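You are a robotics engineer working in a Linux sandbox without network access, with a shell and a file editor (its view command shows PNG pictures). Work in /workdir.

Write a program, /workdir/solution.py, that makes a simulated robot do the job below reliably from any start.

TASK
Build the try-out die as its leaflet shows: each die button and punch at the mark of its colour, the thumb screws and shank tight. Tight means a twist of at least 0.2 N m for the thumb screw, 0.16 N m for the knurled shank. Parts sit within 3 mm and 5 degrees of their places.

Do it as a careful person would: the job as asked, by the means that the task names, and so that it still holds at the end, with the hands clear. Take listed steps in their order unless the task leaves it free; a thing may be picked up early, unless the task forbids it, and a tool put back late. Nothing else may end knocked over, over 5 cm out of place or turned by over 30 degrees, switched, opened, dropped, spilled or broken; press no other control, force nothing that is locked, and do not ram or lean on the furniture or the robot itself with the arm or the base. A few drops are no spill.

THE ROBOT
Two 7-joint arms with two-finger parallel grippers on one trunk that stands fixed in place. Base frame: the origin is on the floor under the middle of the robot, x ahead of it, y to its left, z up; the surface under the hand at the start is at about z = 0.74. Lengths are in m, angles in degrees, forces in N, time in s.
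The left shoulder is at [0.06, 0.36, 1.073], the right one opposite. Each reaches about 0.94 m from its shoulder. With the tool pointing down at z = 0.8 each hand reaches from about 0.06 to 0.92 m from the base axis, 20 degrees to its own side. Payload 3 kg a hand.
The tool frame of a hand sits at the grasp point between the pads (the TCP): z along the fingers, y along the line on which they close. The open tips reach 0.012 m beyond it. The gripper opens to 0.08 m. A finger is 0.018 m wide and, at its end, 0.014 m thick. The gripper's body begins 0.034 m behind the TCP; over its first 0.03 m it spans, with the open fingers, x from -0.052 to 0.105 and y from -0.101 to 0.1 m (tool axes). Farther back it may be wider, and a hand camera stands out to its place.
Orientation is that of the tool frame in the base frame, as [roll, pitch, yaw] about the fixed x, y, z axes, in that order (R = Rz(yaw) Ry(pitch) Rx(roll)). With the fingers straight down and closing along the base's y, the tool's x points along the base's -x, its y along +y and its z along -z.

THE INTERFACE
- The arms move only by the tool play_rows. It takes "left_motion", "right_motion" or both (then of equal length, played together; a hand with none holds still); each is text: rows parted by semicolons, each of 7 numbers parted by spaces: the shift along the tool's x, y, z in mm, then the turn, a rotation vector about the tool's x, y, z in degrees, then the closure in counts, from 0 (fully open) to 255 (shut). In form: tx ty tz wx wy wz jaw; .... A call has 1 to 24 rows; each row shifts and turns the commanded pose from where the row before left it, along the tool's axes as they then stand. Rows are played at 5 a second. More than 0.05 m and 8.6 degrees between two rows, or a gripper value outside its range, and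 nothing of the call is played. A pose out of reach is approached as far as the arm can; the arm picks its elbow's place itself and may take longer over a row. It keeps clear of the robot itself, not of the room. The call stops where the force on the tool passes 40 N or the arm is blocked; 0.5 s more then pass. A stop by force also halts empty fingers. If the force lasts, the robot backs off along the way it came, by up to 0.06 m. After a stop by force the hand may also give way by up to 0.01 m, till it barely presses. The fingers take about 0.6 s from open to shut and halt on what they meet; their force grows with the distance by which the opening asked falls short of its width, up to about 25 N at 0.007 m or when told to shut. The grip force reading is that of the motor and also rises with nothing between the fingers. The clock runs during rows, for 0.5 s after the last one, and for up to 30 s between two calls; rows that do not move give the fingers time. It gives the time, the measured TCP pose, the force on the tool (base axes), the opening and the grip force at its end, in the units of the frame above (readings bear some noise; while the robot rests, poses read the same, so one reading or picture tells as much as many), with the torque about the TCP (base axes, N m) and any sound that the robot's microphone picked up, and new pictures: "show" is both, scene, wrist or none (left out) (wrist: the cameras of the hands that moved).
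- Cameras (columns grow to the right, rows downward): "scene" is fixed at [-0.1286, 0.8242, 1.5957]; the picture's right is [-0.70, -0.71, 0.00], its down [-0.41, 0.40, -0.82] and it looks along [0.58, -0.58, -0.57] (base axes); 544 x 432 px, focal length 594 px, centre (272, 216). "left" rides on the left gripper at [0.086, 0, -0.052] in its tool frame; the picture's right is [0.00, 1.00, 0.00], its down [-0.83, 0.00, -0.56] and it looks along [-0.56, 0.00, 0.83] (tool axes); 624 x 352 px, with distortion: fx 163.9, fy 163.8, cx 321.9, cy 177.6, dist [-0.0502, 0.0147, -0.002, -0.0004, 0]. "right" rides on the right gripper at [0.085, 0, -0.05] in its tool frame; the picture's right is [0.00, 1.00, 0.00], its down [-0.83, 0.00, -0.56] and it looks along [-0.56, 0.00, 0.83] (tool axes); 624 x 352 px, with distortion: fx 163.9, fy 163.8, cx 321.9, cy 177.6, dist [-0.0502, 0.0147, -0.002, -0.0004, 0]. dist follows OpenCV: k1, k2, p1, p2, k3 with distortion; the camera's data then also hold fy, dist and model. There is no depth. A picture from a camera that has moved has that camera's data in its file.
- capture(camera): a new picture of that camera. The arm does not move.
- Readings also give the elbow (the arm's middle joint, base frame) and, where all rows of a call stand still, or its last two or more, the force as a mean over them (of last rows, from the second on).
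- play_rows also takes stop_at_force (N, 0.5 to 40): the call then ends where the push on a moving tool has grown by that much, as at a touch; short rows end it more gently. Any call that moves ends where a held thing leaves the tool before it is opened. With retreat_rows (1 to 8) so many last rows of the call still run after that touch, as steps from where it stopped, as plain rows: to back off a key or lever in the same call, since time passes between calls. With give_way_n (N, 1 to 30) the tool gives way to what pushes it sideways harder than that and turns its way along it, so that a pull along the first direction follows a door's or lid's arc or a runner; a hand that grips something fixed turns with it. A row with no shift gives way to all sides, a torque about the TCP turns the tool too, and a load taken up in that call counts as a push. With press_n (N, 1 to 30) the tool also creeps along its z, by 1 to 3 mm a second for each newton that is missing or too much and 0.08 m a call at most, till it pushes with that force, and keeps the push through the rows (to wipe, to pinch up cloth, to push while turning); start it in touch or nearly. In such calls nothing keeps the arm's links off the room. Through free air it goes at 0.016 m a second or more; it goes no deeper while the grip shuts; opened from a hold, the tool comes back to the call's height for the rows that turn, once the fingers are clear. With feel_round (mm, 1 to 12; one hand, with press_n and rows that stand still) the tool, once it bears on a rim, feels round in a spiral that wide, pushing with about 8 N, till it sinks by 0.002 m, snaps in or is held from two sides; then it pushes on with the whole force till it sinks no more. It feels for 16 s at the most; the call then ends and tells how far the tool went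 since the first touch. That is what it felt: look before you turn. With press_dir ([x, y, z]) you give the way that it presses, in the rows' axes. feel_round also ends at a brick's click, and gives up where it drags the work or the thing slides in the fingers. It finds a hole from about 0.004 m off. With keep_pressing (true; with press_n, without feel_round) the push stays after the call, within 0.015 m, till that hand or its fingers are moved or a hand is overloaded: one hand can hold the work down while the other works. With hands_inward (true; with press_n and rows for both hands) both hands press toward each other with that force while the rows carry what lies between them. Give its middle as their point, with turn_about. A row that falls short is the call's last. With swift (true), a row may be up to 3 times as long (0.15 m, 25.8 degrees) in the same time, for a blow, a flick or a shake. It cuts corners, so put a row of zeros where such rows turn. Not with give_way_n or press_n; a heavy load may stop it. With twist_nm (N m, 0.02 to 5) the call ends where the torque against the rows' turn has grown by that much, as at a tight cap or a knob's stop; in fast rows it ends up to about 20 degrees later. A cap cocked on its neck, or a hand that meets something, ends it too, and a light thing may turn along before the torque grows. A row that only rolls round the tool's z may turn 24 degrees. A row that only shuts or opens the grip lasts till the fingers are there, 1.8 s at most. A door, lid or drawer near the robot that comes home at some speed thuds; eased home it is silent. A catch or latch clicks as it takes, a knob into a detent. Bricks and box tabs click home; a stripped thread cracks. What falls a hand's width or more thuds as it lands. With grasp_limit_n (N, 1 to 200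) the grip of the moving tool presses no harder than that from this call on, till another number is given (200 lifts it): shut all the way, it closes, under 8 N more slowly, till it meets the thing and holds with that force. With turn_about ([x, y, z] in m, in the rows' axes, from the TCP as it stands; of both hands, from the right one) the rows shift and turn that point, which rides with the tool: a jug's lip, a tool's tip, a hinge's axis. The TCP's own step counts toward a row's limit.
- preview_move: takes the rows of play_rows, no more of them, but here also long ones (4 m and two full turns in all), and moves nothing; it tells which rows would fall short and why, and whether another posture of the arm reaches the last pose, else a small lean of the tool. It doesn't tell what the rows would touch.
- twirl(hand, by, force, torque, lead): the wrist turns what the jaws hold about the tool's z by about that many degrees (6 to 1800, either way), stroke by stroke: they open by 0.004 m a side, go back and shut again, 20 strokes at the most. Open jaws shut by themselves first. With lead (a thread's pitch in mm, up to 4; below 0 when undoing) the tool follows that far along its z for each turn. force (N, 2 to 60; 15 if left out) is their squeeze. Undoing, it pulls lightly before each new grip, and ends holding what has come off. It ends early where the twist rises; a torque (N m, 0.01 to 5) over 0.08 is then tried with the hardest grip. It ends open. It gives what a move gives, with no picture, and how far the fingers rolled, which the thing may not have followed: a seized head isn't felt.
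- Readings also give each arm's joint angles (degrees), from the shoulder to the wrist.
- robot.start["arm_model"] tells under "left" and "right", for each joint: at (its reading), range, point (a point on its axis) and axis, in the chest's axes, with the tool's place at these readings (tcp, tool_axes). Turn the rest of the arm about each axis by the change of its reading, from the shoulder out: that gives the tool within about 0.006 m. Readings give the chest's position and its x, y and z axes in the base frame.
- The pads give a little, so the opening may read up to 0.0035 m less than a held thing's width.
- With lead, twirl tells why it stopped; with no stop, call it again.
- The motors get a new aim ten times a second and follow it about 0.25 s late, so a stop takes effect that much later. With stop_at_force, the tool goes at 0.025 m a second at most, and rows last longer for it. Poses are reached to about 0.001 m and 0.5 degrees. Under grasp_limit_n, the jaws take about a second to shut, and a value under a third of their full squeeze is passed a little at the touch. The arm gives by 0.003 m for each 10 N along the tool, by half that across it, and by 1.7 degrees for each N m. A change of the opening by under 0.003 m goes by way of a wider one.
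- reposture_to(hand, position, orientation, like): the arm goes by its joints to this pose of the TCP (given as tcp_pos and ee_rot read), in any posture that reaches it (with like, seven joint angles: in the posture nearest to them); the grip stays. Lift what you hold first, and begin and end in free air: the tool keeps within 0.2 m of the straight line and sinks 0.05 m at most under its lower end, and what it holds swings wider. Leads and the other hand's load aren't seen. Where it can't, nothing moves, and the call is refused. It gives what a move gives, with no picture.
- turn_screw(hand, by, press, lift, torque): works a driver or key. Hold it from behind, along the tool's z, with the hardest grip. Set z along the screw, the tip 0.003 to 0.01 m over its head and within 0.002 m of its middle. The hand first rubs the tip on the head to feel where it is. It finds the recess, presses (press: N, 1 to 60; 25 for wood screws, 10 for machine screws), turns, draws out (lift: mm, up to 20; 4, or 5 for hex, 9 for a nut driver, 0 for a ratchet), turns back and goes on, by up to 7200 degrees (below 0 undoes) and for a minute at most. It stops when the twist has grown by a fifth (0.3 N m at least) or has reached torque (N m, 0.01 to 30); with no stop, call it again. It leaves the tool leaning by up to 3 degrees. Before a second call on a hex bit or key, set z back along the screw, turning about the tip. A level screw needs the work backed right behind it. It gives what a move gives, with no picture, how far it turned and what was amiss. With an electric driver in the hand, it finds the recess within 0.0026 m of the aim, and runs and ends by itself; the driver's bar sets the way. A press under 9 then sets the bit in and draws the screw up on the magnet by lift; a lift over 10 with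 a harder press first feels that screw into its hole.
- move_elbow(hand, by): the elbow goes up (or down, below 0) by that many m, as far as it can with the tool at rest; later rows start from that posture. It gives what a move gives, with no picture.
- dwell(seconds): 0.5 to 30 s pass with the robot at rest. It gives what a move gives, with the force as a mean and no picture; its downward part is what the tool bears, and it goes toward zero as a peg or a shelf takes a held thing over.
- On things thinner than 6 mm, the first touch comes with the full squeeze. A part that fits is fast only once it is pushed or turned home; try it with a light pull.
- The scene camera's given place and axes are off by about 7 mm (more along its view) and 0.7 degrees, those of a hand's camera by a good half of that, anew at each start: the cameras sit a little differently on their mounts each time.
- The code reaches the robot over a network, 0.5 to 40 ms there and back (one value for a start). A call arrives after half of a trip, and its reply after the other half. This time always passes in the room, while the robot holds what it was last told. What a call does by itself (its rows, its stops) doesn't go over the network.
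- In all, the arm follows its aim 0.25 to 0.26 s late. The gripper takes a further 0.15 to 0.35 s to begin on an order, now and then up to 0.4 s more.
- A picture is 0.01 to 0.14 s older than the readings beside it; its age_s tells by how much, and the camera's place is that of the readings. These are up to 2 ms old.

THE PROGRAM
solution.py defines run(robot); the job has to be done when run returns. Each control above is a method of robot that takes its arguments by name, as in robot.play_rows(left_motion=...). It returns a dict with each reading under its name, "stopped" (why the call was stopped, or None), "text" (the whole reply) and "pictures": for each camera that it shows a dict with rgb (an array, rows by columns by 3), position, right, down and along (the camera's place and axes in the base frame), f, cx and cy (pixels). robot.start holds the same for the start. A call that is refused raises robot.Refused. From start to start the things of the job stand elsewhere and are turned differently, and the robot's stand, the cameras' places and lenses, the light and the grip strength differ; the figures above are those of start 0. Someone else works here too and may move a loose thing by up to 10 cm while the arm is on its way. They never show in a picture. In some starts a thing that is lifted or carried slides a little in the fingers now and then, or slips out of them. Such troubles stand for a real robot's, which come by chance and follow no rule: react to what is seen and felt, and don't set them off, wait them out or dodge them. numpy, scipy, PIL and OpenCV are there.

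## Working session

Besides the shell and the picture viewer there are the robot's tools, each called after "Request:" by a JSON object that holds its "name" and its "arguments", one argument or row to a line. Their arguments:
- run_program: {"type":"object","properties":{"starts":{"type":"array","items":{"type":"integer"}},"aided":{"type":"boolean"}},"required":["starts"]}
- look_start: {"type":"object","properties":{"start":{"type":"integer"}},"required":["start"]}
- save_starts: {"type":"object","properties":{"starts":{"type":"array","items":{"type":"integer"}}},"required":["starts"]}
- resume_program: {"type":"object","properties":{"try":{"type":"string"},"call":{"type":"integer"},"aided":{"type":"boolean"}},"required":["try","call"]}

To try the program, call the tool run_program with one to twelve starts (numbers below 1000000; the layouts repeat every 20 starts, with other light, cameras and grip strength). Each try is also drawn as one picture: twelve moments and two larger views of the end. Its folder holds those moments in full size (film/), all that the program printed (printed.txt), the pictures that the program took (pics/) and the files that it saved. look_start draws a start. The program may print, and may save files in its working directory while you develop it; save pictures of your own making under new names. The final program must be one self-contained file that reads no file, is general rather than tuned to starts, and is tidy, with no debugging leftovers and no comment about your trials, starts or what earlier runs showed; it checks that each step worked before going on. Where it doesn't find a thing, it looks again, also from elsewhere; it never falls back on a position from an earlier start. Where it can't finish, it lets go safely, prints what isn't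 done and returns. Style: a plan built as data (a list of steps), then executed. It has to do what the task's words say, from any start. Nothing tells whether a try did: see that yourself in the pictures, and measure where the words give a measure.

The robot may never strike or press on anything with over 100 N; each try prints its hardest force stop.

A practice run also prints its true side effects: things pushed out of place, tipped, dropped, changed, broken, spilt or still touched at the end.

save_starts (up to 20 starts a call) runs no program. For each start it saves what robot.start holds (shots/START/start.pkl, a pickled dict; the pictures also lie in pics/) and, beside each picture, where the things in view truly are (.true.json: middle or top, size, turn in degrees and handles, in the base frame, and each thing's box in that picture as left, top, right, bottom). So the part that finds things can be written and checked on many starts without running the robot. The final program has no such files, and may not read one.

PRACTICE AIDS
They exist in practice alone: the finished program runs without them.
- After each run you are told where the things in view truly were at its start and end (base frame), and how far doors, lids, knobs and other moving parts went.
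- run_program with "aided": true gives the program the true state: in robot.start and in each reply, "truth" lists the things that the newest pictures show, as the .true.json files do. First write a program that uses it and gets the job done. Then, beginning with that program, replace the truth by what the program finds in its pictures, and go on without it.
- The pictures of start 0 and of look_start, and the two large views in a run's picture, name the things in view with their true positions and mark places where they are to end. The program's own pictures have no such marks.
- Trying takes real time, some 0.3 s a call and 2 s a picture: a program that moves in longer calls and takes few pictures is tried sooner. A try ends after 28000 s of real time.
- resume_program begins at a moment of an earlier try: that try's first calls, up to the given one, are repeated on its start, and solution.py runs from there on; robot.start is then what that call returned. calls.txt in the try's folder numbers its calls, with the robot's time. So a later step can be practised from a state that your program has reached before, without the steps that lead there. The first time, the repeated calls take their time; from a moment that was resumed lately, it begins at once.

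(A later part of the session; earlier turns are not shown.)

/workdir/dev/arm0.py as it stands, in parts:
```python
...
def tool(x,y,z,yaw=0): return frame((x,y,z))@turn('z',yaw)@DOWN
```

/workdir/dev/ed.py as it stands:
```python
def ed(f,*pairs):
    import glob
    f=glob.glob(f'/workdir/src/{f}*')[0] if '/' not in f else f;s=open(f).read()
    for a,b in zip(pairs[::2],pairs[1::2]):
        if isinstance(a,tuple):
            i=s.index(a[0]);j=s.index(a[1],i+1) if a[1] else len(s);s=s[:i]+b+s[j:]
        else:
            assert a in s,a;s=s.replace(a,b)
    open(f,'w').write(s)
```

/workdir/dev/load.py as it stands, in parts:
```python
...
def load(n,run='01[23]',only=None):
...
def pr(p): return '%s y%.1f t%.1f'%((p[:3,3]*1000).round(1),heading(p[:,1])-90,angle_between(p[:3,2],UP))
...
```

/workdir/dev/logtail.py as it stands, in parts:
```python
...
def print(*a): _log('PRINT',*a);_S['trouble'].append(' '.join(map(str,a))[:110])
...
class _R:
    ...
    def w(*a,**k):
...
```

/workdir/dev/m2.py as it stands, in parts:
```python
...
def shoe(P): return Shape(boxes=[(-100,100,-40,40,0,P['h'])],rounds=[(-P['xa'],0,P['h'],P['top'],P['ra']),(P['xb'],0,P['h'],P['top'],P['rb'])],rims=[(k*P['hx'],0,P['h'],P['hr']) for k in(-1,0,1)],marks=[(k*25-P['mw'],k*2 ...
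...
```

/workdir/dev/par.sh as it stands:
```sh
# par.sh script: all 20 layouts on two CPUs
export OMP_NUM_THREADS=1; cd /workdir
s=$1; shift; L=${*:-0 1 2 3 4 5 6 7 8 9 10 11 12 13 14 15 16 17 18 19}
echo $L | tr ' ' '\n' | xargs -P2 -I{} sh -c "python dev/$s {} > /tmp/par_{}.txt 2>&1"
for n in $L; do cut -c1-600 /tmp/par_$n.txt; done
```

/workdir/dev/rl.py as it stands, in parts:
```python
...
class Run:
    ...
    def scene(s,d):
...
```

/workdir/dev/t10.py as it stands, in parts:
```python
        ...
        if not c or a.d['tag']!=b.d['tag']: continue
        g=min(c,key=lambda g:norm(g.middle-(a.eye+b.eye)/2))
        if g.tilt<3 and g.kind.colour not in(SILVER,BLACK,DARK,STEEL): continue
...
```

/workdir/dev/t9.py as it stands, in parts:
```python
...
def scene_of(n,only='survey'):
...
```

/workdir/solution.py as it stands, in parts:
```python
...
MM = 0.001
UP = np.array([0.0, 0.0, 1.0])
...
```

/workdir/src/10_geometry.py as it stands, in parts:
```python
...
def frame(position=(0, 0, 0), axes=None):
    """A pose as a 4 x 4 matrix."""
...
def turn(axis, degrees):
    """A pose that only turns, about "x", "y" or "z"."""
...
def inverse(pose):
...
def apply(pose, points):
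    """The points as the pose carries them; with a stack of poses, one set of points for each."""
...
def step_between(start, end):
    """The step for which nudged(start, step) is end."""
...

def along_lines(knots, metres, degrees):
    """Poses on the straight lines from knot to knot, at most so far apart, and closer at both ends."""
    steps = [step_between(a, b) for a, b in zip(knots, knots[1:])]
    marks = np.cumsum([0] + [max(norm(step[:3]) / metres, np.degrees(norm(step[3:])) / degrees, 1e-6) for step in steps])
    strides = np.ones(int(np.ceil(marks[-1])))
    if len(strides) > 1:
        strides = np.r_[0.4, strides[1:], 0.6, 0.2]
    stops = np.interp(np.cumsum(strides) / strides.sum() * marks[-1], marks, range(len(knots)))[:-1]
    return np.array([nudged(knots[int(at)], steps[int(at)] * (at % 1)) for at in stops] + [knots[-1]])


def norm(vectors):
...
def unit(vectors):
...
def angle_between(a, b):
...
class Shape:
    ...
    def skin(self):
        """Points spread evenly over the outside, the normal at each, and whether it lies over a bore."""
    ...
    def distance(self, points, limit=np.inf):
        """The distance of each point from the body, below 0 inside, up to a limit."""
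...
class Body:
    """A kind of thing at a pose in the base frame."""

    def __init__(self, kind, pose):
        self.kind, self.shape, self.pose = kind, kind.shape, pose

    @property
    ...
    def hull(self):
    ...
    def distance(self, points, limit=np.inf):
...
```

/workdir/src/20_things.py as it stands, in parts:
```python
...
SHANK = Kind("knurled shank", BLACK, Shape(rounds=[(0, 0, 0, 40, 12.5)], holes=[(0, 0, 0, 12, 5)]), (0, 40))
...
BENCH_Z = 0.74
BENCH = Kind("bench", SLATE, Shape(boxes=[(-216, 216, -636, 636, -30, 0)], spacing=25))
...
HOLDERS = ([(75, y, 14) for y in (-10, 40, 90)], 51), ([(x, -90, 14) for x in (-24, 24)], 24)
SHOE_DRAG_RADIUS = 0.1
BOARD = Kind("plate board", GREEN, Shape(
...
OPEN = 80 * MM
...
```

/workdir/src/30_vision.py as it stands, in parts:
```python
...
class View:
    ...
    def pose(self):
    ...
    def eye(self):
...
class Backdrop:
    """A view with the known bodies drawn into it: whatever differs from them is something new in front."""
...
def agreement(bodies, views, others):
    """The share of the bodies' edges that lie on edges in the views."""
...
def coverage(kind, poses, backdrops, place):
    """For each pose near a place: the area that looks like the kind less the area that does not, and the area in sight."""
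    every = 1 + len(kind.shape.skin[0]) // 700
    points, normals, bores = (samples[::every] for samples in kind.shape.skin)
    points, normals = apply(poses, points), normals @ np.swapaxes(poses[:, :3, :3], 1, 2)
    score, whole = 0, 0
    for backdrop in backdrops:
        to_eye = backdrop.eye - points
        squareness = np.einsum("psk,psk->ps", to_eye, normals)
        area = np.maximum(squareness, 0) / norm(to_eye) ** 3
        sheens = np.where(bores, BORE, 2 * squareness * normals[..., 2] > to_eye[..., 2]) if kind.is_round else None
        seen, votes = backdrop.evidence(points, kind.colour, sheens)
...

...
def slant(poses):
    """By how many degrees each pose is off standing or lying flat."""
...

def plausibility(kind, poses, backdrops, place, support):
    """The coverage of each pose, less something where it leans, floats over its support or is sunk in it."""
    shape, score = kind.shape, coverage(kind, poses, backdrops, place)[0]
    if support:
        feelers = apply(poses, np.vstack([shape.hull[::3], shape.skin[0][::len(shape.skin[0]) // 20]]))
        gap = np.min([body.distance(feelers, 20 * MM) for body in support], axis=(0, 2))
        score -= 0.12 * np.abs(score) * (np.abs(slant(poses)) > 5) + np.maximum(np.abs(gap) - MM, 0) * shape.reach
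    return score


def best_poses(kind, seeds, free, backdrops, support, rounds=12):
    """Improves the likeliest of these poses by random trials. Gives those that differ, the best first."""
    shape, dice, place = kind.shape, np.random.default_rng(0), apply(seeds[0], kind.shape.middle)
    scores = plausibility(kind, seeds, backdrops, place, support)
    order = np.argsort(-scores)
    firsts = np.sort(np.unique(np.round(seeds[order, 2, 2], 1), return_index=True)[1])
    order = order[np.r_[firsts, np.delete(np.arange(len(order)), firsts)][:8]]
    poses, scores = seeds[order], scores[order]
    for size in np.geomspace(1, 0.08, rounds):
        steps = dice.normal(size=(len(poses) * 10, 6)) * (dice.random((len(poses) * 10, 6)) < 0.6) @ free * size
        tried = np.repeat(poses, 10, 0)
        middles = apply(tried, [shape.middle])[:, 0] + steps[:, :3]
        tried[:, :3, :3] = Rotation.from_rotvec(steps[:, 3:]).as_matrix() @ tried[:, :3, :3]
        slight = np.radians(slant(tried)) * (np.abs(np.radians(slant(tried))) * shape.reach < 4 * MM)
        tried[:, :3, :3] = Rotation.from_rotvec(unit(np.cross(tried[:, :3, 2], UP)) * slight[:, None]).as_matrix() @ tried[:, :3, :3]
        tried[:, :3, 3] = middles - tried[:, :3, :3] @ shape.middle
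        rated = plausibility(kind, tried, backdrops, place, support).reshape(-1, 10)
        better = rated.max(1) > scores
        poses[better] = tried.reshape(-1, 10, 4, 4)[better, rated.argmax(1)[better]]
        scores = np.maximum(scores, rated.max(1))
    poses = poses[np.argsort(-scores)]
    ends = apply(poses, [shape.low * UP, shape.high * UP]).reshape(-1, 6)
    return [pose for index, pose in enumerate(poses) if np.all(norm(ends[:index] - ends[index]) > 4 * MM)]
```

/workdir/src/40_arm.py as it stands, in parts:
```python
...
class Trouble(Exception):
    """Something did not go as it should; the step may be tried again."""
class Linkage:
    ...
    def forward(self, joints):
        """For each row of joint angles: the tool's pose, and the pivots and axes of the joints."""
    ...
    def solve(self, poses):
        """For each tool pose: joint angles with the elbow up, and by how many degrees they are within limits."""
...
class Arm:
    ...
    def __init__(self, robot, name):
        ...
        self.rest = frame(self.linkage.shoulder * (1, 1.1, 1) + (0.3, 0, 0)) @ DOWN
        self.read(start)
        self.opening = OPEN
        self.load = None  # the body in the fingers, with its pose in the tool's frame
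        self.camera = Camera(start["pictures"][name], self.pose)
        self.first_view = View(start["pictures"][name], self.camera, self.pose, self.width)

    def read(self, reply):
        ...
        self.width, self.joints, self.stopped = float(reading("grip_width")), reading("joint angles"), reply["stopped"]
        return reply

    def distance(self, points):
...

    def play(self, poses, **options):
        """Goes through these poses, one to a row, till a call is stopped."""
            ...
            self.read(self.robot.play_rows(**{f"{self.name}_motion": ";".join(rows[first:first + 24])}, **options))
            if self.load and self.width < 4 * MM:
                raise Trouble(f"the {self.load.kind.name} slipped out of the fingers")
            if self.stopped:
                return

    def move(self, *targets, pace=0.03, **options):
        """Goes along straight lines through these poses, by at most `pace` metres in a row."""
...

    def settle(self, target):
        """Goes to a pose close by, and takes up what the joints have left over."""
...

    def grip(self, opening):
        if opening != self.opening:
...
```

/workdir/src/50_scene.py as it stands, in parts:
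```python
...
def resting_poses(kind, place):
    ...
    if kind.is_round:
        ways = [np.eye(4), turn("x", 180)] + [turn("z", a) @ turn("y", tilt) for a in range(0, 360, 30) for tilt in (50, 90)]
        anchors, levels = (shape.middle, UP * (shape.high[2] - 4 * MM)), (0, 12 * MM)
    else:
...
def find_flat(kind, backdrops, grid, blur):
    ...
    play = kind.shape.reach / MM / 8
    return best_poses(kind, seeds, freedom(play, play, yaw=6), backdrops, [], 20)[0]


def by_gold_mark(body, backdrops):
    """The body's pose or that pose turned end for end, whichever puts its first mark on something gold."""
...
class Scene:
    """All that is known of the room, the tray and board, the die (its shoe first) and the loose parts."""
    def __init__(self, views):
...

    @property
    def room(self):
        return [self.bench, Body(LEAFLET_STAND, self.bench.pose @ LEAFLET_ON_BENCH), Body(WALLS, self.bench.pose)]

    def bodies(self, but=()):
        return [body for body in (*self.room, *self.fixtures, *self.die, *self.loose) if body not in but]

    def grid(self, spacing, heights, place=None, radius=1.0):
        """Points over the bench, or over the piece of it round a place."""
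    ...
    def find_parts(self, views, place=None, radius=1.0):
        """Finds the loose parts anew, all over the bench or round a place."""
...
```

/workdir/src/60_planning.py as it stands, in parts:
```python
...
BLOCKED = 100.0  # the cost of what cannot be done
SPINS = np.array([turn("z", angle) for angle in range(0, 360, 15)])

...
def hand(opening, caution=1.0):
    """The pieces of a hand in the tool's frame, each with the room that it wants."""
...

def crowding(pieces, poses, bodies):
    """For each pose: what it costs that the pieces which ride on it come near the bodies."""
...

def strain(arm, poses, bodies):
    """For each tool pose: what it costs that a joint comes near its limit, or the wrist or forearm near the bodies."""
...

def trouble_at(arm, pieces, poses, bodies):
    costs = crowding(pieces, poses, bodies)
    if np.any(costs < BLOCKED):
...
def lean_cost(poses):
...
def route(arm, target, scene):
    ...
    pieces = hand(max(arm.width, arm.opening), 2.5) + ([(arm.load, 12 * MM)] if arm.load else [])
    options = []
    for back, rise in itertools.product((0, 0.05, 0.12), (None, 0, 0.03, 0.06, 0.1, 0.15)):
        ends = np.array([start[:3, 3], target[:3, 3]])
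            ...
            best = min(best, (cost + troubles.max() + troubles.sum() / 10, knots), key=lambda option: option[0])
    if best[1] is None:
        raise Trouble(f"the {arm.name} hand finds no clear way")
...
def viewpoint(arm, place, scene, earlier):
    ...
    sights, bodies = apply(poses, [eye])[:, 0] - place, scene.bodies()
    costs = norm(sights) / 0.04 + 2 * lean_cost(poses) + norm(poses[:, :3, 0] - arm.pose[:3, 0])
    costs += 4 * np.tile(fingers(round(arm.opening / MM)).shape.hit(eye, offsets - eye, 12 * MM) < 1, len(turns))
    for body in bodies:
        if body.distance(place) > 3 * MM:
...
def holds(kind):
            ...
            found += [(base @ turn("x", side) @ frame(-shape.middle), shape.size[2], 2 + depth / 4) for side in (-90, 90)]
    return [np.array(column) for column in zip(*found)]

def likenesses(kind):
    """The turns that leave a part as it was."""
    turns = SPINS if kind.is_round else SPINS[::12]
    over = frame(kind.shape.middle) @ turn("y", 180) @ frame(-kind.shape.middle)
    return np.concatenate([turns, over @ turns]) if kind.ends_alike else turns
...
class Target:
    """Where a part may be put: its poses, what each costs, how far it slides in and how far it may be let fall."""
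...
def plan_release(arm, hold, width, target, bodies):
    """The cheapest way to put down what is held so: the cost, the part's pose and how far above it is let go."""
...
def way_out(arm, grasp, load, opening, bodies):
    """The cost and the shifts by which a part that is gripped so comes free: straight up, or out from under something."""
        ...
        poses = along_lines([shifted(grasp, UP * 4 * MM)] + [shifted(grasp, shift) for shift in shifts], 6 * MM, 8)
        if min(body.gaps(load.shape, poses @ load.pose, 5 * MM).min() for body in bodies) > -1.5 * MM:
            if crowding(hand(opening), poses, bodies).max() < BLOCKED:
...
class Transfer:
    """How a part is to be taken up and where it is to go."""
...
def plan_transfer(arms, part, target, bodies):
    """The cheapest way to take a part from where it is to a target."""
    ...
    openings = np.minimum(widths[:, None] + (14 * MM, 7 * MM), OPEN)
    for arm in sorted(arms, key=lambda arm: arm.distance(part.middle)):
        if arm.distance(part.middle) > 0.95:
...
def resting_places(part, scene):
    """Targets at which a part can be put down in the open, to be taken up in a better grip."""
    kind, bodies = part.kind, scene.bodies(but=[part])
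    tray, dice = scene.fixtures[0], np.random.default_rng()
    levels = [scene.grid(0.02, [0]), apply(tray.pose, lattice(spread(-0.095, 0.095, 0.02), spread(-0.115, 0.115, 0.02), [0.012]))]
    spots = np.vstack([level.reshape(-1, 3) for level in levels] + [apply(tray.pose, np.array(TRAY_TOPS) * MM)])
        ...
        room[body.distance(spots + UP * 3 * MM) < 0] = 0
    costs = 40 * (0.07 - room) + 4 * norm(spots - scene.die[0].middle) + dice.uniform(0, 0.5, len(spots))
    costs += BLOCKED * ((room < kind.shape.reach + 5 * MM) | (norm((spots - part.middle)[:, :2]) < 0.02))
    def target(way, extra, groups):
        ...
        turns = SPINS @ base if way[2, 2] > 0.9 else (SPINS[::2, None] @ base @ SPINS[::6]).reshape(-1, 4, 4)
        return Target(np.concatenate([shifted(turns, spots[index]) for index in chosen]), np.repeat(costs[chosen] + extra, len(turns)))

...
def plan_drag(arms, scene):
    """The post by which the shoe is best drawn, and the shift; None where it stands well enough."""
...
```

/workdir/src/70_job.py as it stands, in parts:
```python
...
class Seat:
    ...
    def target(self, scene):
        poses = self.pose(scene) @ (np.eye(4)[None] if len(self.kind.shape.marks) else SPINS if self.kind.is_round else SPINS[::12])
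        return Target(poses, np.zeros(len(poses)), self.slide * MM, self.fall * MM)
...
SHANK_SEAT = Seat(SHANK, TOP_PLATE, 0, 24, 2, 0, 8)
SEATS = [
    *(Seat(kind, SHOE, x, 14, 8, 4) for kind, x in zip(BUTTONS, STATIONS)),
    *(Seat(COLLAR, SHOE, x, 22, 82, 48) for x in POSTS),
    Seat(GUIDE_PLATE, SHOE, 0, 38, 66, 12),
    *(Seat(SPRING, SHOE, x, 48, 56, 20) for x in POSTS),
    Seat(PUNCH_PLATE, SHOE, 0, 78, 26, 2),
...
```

```bash
cd /workdir; export OMP_NUM_THREADS=1; cat > /tmp/a.py <<'E'
exec(open('/workdir/dev/t9.py').read().split("if __name__")[0])
osh=Scene.sharpen;ofc=Scene.find_colour
def sh(s,p,v):
    a=pr(p.pose);r=osh(s,p,v)
    if norm(p.middle-g.middle)<.03: print('   ',p.kind.name,a,'->',pr(p.pose),'agr %.2f'%r,'pl %.0f'%(1e6*plausibility(p.kind,p.pose[None],bd,g.middle,O)[0]))
    return r
def fc(s,k,pl,*a):
    if k[0].colour==g.kind.colour: print('  places',*(pl[:8]/MM).round())
    return ofc(s,k,pl,*a)
Scene.sharpen=sh;Scene.find_colour=fc
for n,name,k in ((9,'thumb screw',0),(0,'thumb screw',0),(0,'thumb screw',2),(2,'thumb screw',0),(2,'thumb screw',2),(13,'silver die button',0),(9,'brass collar',0),(9,'brass collar',2)):
    arms,views,S,G=scene_of(n,None);V=[v for v in views if v.d['tag']==name][k:k+2];g=min([g for g in G if g.kind.name==name],key=lambda g:norm(g.middle-(V[0].eye+V[1].eye)/2))
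    S.loose=[Body(x.kind,x.pose) for x in G if x is not g];O=S.bodies();bd=[Backdrop(v,O) for v in V]
    print(n,name,pr(g.pose),'agr %.2f'%agreement([g],V,O),'pl %.0f'%(1e6*plausibility(g.kind,g.pose[None],bd,g.middle,O)[0]),[((v.eye-g.middle)/MM).round() for v in V]);S.find_parts(V,g.middle,.1)
E
python /tmp/a.py | cut -c1-200
```

```text
9 thumb screw [631.  198.1 754.1] y-90.0 t0.0 agr 0.56 pl 655 [array([-22.,  28., 121.]), array([-78.,  -2., 121.])]
  places [629. 200. 794.] [725. 200. 776.]
    thumb screw [630.3 198.5 756.2] y50.1 t0.0 -> [630.9 198.2 753.9] y50.1 t0.0 agr 0.52 pl 651
    thumb screw [643.7 179.9 763.3] y-242.4 t33.8 -> [643.5 180.7 758.6] y-242.0 t32.6 agr 0.38 pl 502
    thumb screw [649.3 182.4 766.9] y-212.5 t39.5 -> [649.  182.9 762.8] y-211.7 t39.2 agr 0.49 pl 503
0 thumb screw [631.  148.1 754. ] y-90.0 t0.0 agr 0.38 pl 628 [array([ 15., -37., 147.]), array([-41., -65., 146.])]
  places [673.  82. 776.] [629. 146. 794.]
    thumb screw [630.9 147.  757. ] y-9.9 t0.0 -> [630.8 147.2 753.9] y-9.9 t0.0 agr 0.31 pl 614
    thumb screw [627.2 140.4 822.5] y-205.1 t162.0 -> [627.2 139.9 821.9] y-205.7 t162.3 agr 0.21 pl 527
    thumb screw [629.9 167.  762.1] y-81.0 t29.9 -> [629.4 166.6 759.6] y-81.1 t30.1 agr 0.43 pl 502
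0 thumb screw [631.  148.1 754. ] y-90.0 t0.0 agr 0.59 pl 643 [array([-24.,  27., 121.]), array([-82.,  -3., 147.])]
  places [673.  82. 770.] [629. 150. 794.]
    thumb screw [630.2 148.3 756.6] y39.7 t0.0 -> [630.8 148.2 754.1] y39.7 t0.0 agr 0.54 pl 644
    thumb screw [642.7 129.8 762.4] y-242.3 t33.0 -> [643.4 130.1 759.6] y-241.8 t34.2 agr 0.43 pl 513
2 thumb screw [725.1  72.1 752. ] y50.0 t0.0 agr 0.51 pl 661 [array([-47.,  32., 132.]), array([-88.,   1., 133.])]
  places [731.  70. 782.]
    thumb screw [744.   70.7 753.3] y1.7 t26.8 -> [743.8  70.6 753.3] y1.7 t27.8 agr 0.45 pl 477
    thumb screw [729.6  72.  742.7] y6.0 t0.0 -> [728.5  71.5 747.2] y6.0 t0.0 agr 0.42 pl 493
    thumb screw [739.6  51.  754.6] y-240.6 t36.8 -> [739.7  51.  753.8] y-240.5 t36.3 agr 0.34 pl 447
2 thumb screw [641.1 -52.1 740.1] y-131.0 t0.0 agr 0.47 pl 597 [array([-27.,  32., 161.]), array([-82.,   4., 163.])]
  places [647. -54. 764.]
    thumb screw [640.4 -51.9 740.8] y23.7 t0.0 -> [641.1 -52.6 740. ] y23.7 t0.0 agr 0.50 pl 597
    thumb screw [663.4 -61.5 741.1] y-202.6 t33.9 -> [663.  -61.7 741.6] y-202.0 t33.1 agr 0.37 pl 462
    thumb screw [662.4 -71.1 742. ] y-227.4 t40.9 -> [662.1 -71.2 741.7] y-227.3 t39.5 agr 0.26 pl 439
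13 silver die button [548.2 354.7 748. ] y11.3 t90.4 agr 0.60 pl 147 [array([-25.,  27., 148.]), array([-83.,  -1., 149.])]
  places [540. 353. 746.]
    silver die button [533.7 347.9 745.3] y49.1 t43.7 -> [533.5 348.6 745.8] y47.5 t44.3 agr 0.36 pl 155
    silver die button [532.7 351.7 743.2] y36.5 t30.5 -> [532.9 351.6 744.2] y37.5 t30.3 agr 0.35 pl 142
    silver die button [547.5 352.8 745.4] y-183.6 t51.9 -> [547.  353.4 746.1] y-182.1 t50.6 agr 0.46 pl 138
9 brass collar [668.9  13.9 740. ] y-245.0 t0.0 agr 0.72 pl 460 [array([-22.,  29., 174.]), array([-77.,  -2., 173.])]
  places [671.  12. 746.]
    brass collar [668.6  13.8 741. ] y-14.7 t0.0 -> [668.7  13.8 739.9] y-14.7 t0.0 agr 0.73 pl 457
    brass collar [668.7  14.  756.9] y-180.0 t180.0 -> [668.7  13.8 739.9] y-0.0 t0.0 agr 0.74 pl 462
9 brass collar [550.1 147.6 751.9] y67.2 t90.1 agr 0.56 pl 253 [array([-22.,  29., 170.]), array([-77.,  -1., 170.])]
  places [595. 229. 764.] [560. 153. 746.]
    gold punch [537.9 161.1 796.6] y-178.4 t156.2 -> [539.1 161.4 796.9] y-178.6 t156.0 agr 0.43 pl 154
    gold punch [550.5 156.6 798.1] y-182.1 t180.0 -> [550.1 156.8 799.2] y-182.1 t179.0 agr 0.34 pl 137
    brass collar [554.  155.4 755.9] y-178.0 t180.0 -> [553.4 155.7 740. ] y2.0 t0.0 agr 0.37 pl 184
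    brass collar [554.  156.  739.2] y33.2 t0.0 -> [553.7 156.2 740. ] y33.2 t0.0 agr 0.38 pl 180
    brass collar [546.3 150.2 752.1] y36.1 t90.0 -> [546.4 150.6 752.1] y36.3 t89.2 agr 0.40 pl 179
```

```bash
cd /workdir; export OMP_NUM_THREADS=1; PYTHONPATH=dev python - <<'E'
from ed import ed
ed('30',('def plausibility(',None),'''def plausibility(kind, poses, backdrops, place, support):
    """The coverage of each pose, less something where it leans, floats over its support or is sunk in it."""
    shape, score = kind.shape, coverage(kind, poses, backdrops, place)[0]
    if support:
        feelers = apply(poses, np.vstack([shape.hull[::3], np.linspace(shape.low, shape.high, 9) * UP]))
        gap = np.min([body.distance(feelers, 20 * MM) for body in support], axis=(0, 2))
        score -= 0.15 * np.abs(score) * (np.abs(slant(poses)) > 5) + np.maximum(np.abs(gap) - MM, 0) * shape.reach
    return score


def best_poses(kind, seeds, free, backdrops, support, rounds=14):
    """Improves the likeliest of these poses by random trials. Gives those that differ, the best first."""
    shape, dice, place = kind.shape, np.random.default_rng(0), apply(seeds[0], kind.shape.middle)
    poses, scores = seeds, plausibility(kind, seeds, backdrops, place, support)
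    for size, count in zip(np.geomspace(1, 0.1, rounds), np.geomspace(24, 4, rounds).astype(int)):
        order = np.argsort(-scores)
        best_of_each_tilt = np.sort(np.unique(np.round(poses[order, 2, 2] * 1.6), return_index=True)[1])
        order = np.r_[order[best_of_each_tilt], np.delete(order, best_of_each_tilt)][:count]
        tried = np.repeat(poses[order], 100 // len(order), 0)
        steps = dice.normal(size=(len(tried), 6)) * (dice.random((len(tried), 6)) < 0.7) @ free * size
        middles = apply(tried, [shape.middle])[:, 0] + steps[:, :3]
        tried[:, :3, :3] = Rotation.from_rotvec(steps[:, 3:]).as_matrix() @ tried[:, :3, :3]
        slight = np.radians(slant(tried))[:, None]
        righting = unit(np.cross(tried[:, :3, 2], UP)) * slight * (np.abs(slight) * shape.reach < 4 * MM)
        tried[:, :3, :3] = Rotation.from_rotvec(righting).as_matrix() @ tried[:, :3, :3]
        tried[:, :3, 3] = middles - tried[:, :3, :3] @ shape.middle
        rated = np.c_[scores[order], plausibility(kind, tried, backdrops, place, support).reshape(len(order), -1)]
        tried = np.concatenate([poses[order, None], tried.reshape(len(order), -1, 4, 4)], 1)
        poses, scores = tried[np.arange(len(order)), rated.argmax(1)], rated.max(1)
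    poses = poses[np.argsort(-scores)]
    ends = apply(poses, [shape.low * UP, shape.high * UP]).reshape(-1, 6)
    return [pose for index, pose in enumerate(poses) if np.all(norm(ends[:index] - ends[index]) > 4 * MM)]
''','len(kind.shape.skin[0]) // 700','len(kind.shape.skin[0]) // 450')
ed('50',('        ways = [np.eye(4), turn("x", 180)]','        anchors, levels'),'''        ways = [np.eye(4)] + [turn("z", a) @ turn("y", 90) for a in range(0, 180 if kind.ends_alike else 360, 20)]
        ways += [turn("x", 180)] * (not kind.ends_alike)
        ways += [turn("z", a) @ turn("y", 50) for a in range(0, 360, 45) if not kind.stands]
''')
ed('/workdir/dev/t10.py',"g=min(c,key=lambda g:norm(g.middle-(a.eye+b.eye)/2))","g=min(c,key=lambda g:norm((g.middle-a.eye)[:2]-(.024,-.028)))")
E
sh dev/par.sh t10.py 0 2 5 8 9 13 16 17
```

```text
0 8 13s *silver punch e[-0.5  0.7  1.7] dT2 T2
2 9 14s
5 8 14s *silver punch e[ 2.1 -3.7 -2.2] dT9 T9
8 8 15s *silver punch e[-1.4  0.6  4.2] dT9 T100
9 9 17s *thumb screw e[ 1.2 -4.6  0.2] dT14 T0
13 10 17s (thumb screw e[  3.3 -18.5  -3.7] dT43 T0)
16 9 19s
17 8 15s *thumb screw e[-2.6  1.5  6.6] dT18 T73 (thumb screw e[-2.6  1.5  6.6] dT18 T73) *thumb screw e[ 3.  -0.2 -0.9] dT7 T9
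```

```bash
cd /workdir; export OMP_NUM_THREADS=1; PYTHONPATH=dev python - <<'E'
from ed import ed
ed('40',('    def settle(','    def grip('),'''    def settle(self, target, within=0.5 * MM):
        """Goes to a pose close by, and takes up what the joints have left over."""
        for _ in range(4):
            if mismatch(self.pose, target) > within:
                self.move(target, pace=5 * MM, stop_at_force=10)
                if self.stopped:
                    return

    def raise_elbow(self):
        """Brings the elbow back up, where the plans take it to be."""
        joints, slack = self.linkage.solve([self.pose])
        now, wanted = self.linkage.forward(np.vstack([self.joints, joints]))[1][:, 3, 2]
        if slack[0] > 0 and wanted - now > 0.015:
            self.read(self.robot.move_elbow(hand=self.name, by=float(wanted - now)))

''','''    def play(self''','''    @property
    def at_rest(self):
        return mismatch(self.pose, self.rest) < 0.03

    def play(self''',
'''            if self.load and self.width < 4 * MM:
                raise Trouble(f"the {self.load.kind.name} slipped out of the fingers")
''','',
'''        return reply
''','''        if self.load and self.width < 4 * MM:
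            raise Trouble(f"the {self.load.kind.name} slipped out of the fingers")
        return reply
''','''        self.read(start)
        self.opening = OPEN
        self.load = None  # the body in the fingers, with its pose in the tool's frame
''','''        self.opening = OPEN
        self.load = None  # the body in the fingers, with its pose in the tool's frame
        self.read(start)
''')
ed('10','def along_lines','''def mismatch(a, b):
    """How far apart two poses are, in metres; a degree counts as a millimetre."""
    step = step_between(a, b)
    return max(norm(step[:3]), np.degrees(norm(step[3:])) * MM)


def along_lines''','''    def __init__(self, kind, pose):
        self.kind, self.shape, self.pose = kind, kind.shape, pose
''','''    def __init__(self, kind, pose, movable=False):
        self.kind, self.shape, self.pose = kind, kind.shape, pose
        self.movable = movable  # plans may count on its being put aside first
''')
ed('20','SHOE_DRAG_RADIUS = 0.1','SHOE_DRAG_RADIUS = 0.08')
ed('60',('def crowding(','def strain('),'''def crowding(pieces, poses, bodies, leaving=False):
    """For each pose: what it costs that the pieces which ride on it come near the bodies.

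    When leaving, nothing is too near that is no nearer than at the first pose.
    """
    costs = np.zeros(len(poses))
    for body, (piece, room) in itertools.product(bodies, pieces):
        free = costs < BLOCKED
        if not free.any():
            break
        gaps = body.gaps(piece.shape, poses[free] @ piece.pose, room)
        least = min(room / 8, 1.25 * MM, gaps[0] - MM / 2 if leaving else room)
        costs[free] += 3 * (1 - np.maximum(gaps, 0) / room) ** 2 + (5 if body.movable else BLOCKED) * (gaps < least)
    return costs


''',
'''def trouble_at(arm, pieces, poses, bodies):
    costs = crowding(pieces, poses, bodies)''','''def trouble_at(arm, pieces, poses, bodies, leaving=False):
    costs = crowding(pieces, poses, bodies, leaving)''',
('    options = []\n    for back, rise','    if best[1] is None'),'''    options, inward = [], scene.bench.pose[:3, 0]
    for lane, rise in itertools.product(((0, 1), (0, 0.17), (0, 0.08), (0.12, 1)), (None, 0, 0.02, 0.045, 0.07, 0.1, 0.15)):
        ends = np.array([start[:3, 3], target[:3, 3]])
        if rise is not None:
            ends[:, 2] = ends[:, 2].max() + rise
        depths = np.maximum(scene.from_front_edge(ends), 0)
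        ends += np.outer(np.clip(depths, *lane) - depths, inward)
        cost = 5 * norm(np.diff([start[:3, 3], *ends, target[:3, 3]], axis=0)).sum()
        if arm.load:
            cost += 10 * (ends[:, 2].mean() - BENCH_Z)
            cost += 300 * norm(ends[1] - ends[0]) * np.maximum(0.12 - scene.from_front_edge(ends), 0).mean()
        if all(abs(cost - option[0]) > 1e-6 for option in options):
            knots = [frame(place, tool[:3, :3]) for place, tool in zip(ends[0] + shares * (ends[1] - ends[0]), tools)]
            options.append((cost, knots + [target]))
    best = BLOCKED, None
    for cost, knots in sorted(options, key=lambda option: option[0]):
        if cost < best[0]:
            troubles = trouble_at(arm, pieces, np.array([start, *along_lines([start, *knots], 0.012, 6)]), bodies, True)
            troubles = np.maximum(troubles[2:-1] - min(troubles[0], troubles[-1], 3), 0)
            best = min(best, (cost + troubles.max(initial=0) + troubles.sum() / 10, knots), key=lambda option: option[0])
''',
'''    return [np.array(column) for column in zip(*found)]''','''    if len(shape.marks):
        found += [(pose @ turn("z", 180), width, cost) for pose, width, cost in found]
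    return [np.array(column) for column in zip(*found)]''',
'''    turns = SPINS if kind.is_round else SPINS[::12]
''','''    turns = SPINS if kind.is_round else SPINS[:1] if len(kind.shape.marks) else SPINS[::12]
''',
'''    costs = norm(sights) / 0.04 + 2 * lean_cost(poses) + norm(poses[:, :3, 0] - arm.pose[:3, 0])
''','''    costs = norm(sights) / 0.04 + 2 * lean_cost(poses) + norm(poses[:, :3, 0] - arm.pose[:3, 0])
    costs += DICE.uniform(0, 0.5, len(poses))
''','SPINS = np.array(','DICE = np.random.default_rng(0)\nSPINS = np.array(',
"    tray, dice = scene.fixtures[0], np.random.default_rng()\n","    tray = scene.fixtures[0]\n","dice.uniform(0, 0.5, len(spots))","DICE.uniform(0, 0.5, len(spots))",
('    for arm in sorted(arms, key=lambda arm: arm.distance(part.middle)):','    return best\n\n\ndef resting'),'''    release_cost = functools.cache(lambda arm, way: plan_release(arm, poses[way], widths[way], target, bodies)[0])

    def worth_trying():
        """The cost under which an option may still win; the longer the search, the more it has to promise."""
        return best.cost - 0.3 - release_cost.cache_info().currsize / 25 * (best.cost < BLOCKED)

    order = np.argsort(costs + least[ways])
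    arms = [arm for arm in arms if max(arm.distance(part.middle), arm.distance(target.poses[:, :3, 3]).min()) < 0.92]
    for indices, arm in itertools.product(np.split(order, range(200, len(order), 200)), arms):
        indices = indices[costs[indices] + least[ways[indices]] < worth_trying()]
        options = []
        for opening in np.unique(openings[ways[indices]]):
            some = indices[np.any(openings[ways[indices]] == opening, 1)]
            totals = costs[some] + 0.8 * (opening - widths[ways[some]] < 10 * MM)
            options += zip(totals + trouble_at(arm, hand(opening), grasps[some], bodies), some, itertools.repeat(opening))
        for cost, index, opening in sorted(options):
            way = ways[index]
            if cost + least[way] < worth_trying() and cost + release_cost(arm, way) < best.cost - 0.1:
                out_cost, shifts = way_out(arm, grasps[index], Body(part.kind, poses[way]), opening, bodies)
                if (total := cost + release_cost(arm, way) + out_cost) < best.cost:
                    best = Transfer(total, arm, grasps[index], poses[way], widths[way], opening, shifts, target)
''',
"        if min(body.gaps(load.shape, poses @ load.pose, 5 * MM).min() for body in bodies) > -1.5 * MM:",
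"        if all(body.movable or body.gaps(load.shape, poses @ load.pose, MM).min() > -1.5 * MM for body in bodies):")
ed('50','    def grid(self','''    def from_front_edge(self, points):
        return apply(inverse(self.bench.pose), points)[..., 0] - BENCH.shape.low[0]

    def grid(self''')
ed('70',('        poses = self.pose(scene) @ (np.eye(4)','        return Target('),'        poses = self.pose(scene) @ likenesses(self.kind)\n')
E
cat > dev/p1.py <<'E'
exec(open('/workdir/dev/t9.py').read().split("if __name__")[0])
def lean(p): return angle_between(p[:3,2],-UP)
def short(k): return ''.join(w[0] for w in k.name.split())+('l' if 'plate' in k.name else '')
def dragged(n):
    arms,views,S,G=scene_of(n,'none');S.loose=G;arms=list(arms.values());shoe=S.die[0];o=[]
    if n==11: next(g for g in G if g.kind is SHANK).pose=frame((.681,.114,.752))
    for k in range(3):
        d=plan_drag(arms,S)
        if not d: break
        post,sh=d
        for _ in range(10):
            lever,top=shoe.pose[:3,:3]@post,apply(shoe.pose,post);shoe.pose=frame(top+sh/10)@turn('z',np.degrees(np.cross(lever,sh/10)[2]/(lever@lever+SHOE_DRAG_RADIUS**2)))@frame(-top)@shoe.pose
        o.append((sh[:2]/MM).round())
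    return arms,S,o
if __name__=='__main__':
 for n in map(int,sys.argv[1:]):
    arms,S,o=dragged(n);shoe=S.die[0];T0=time.time();head=' '.join(map(str,[n,*o,pr(shoe.pose)]));o=[]
    for seat in SEATS+[SHANK_SEAT]:
        part=min((p for p in S.loose if p.kind is seat.kind),key=lambda p:norm(p.middle-seat.pose(S)[:3,3]));t0=time.time();B=S.bodies(but=[part]);T=plan_transfer(arms,part,seat.target(S),B)
        def desc(T):
            if T.cost>=BLOCKED: return 'X'
            c,g,f=plan_release(T.arm,T.hold,T.width,T.target,B);return f"{T.arm.name[0]}{T.cost:.0f}({c:.0f}) L{lean(T.grasp):.0f}/{lean(g@inverse(T.hold)):.0f} f{f/MM:.0f}"+(' side' if len(T.shifts)>1 else '')
        s=short(seat.kind)+(' T%.0f'%part.tilt if part.tilt>5 else '')+' '+desc(T)
        if T.cost>12:
            for tg in resting_places(part,S): s+=' > '+desc(plan_transfer(arms,part,tg,B))
        if T.cost>5.5 or time.time()-t0>8: o.append(s+' %.0fs'%(time.time()-t0))
        S.loose.remove(part);part.pose=seat.pose(S);S.die.append(part)
    print(head,'%.0fs'%(time.time()-T0),' | '.join(o),flush=True)
E
time sh dev/par.sh p1.py
```

```text
0 [-75. 130.] [578.  -49.3 740. ] y-260.4 t0.0 15s 
1 [-32.  32.] [ 609.8 -107.   740. ] y-119.7 t0.0 19s bc T90 X > X > X 2s
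2 [-19.  72.] [ 651.3 -209.9  740. ] y-91.1 t0.0 24s gdb T90 l10(3) L30/60 f4 3s
3 [ 275.7 -598.3  740. ] y54.5 t0.0 54s bc r4(2) L20/20 f42 13s | ts T90 r9(3) L15/90 f3 1s
4 [-19.  72.] [ 592.2 -100.   740. ] y83.3 t0.0 35s ds l2(0) L0/0 f4 side 17s
5 [-30.  52.] [ 584.2 -107.9  740. ] y-94.0 t0.0 15s ts T94 r8(2) L24/70 f0 1s
6 [-90.   0.] [ 575.7 -156.1  740. ] y85.1 t0.0 24s gdb T90 r10(8) L10/80 f4 3s | sdb T90 X > l5(5) L10/80 f0 > l5(5) L10/10 f0 6s | gp T87 X > X > X 0s
7 [  0. 135.] [-30.   0.] [577.4 -50.2 740. ] y-88.4 t0.0 15s bc X > X > X 4s
8 [-75. 130.] [ 592.6 -111.9  740. ] y87.2 t0.0 15s sp T100 X > l6(4) L10/90 f10 > X 1s
9 [-23.  87.] [570.8 -11.1 740. ] y-91.4 t0.0 16s ds T90 X > X > X 1s
10 [-116.   31.] [ 549.  -169.3  740. ] y-268.9 t0.0 20s sdb l6(2) L20/20 f4 5s | bc l9(2) L20/20 f42 4s
11 [16. 58.] [-72. -19.] [ 579.9 -129.3  740. ] y-87.8 t0.0 23s gp T86 X > X > X 1s | tpl r4(1) L20/20 f0 8s
12 [-91.  52.] [552.5 -74.7 740. ] y-90.8 t0.0 17s 
13 [85. 85.] [-45.   0.] [628.1  -5.7 740. ] y69.4 t0.0 19s bdb T89 X > l4(4) L9/80 f0 > l8(7) L9/10 f0 4s | sdb T90 X > l5(4) L0/90 f0 > l8(6) L10/10 f0 3s | ds T90 X > X > X 3s
14 [-72.  19.] [582.3 -86.1 740. ] y-94.8 t0.0 17s ppl X > X > X 0s
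15 [ 0. 60.] [-85. -85.] [563.5 -69.3 740. ] y-87.9 t0.0 18s 
16 [-27. 101.] [618.9 -39.  740. ] y-123.9 t0.0 15s gp T86 X > X > X 1s
17 [-65.  37.] [577.9 -62.4 740. ] y-266.6 t0.0 23s bc X > X > X 5s | bc l6(2) L10/10 f42 3s | ts T73 l14(2) L22/90 f0 side > X > l17(5) L22/0 f0 side 2s
18 [-21.  21.] [625.6  17.4 740. ] y72.8 t0.0 16s gp T86 X > X > X 1s | sp T86 l6(4) L26/60 f8 1s
19 [-37.  65.] [ 575.1 -117.   740. ] y-88.7 t0.0 19s tpl X > X > X 0s
real	3m58.792s
user	7m32.364s
sys	0m1.976s
```

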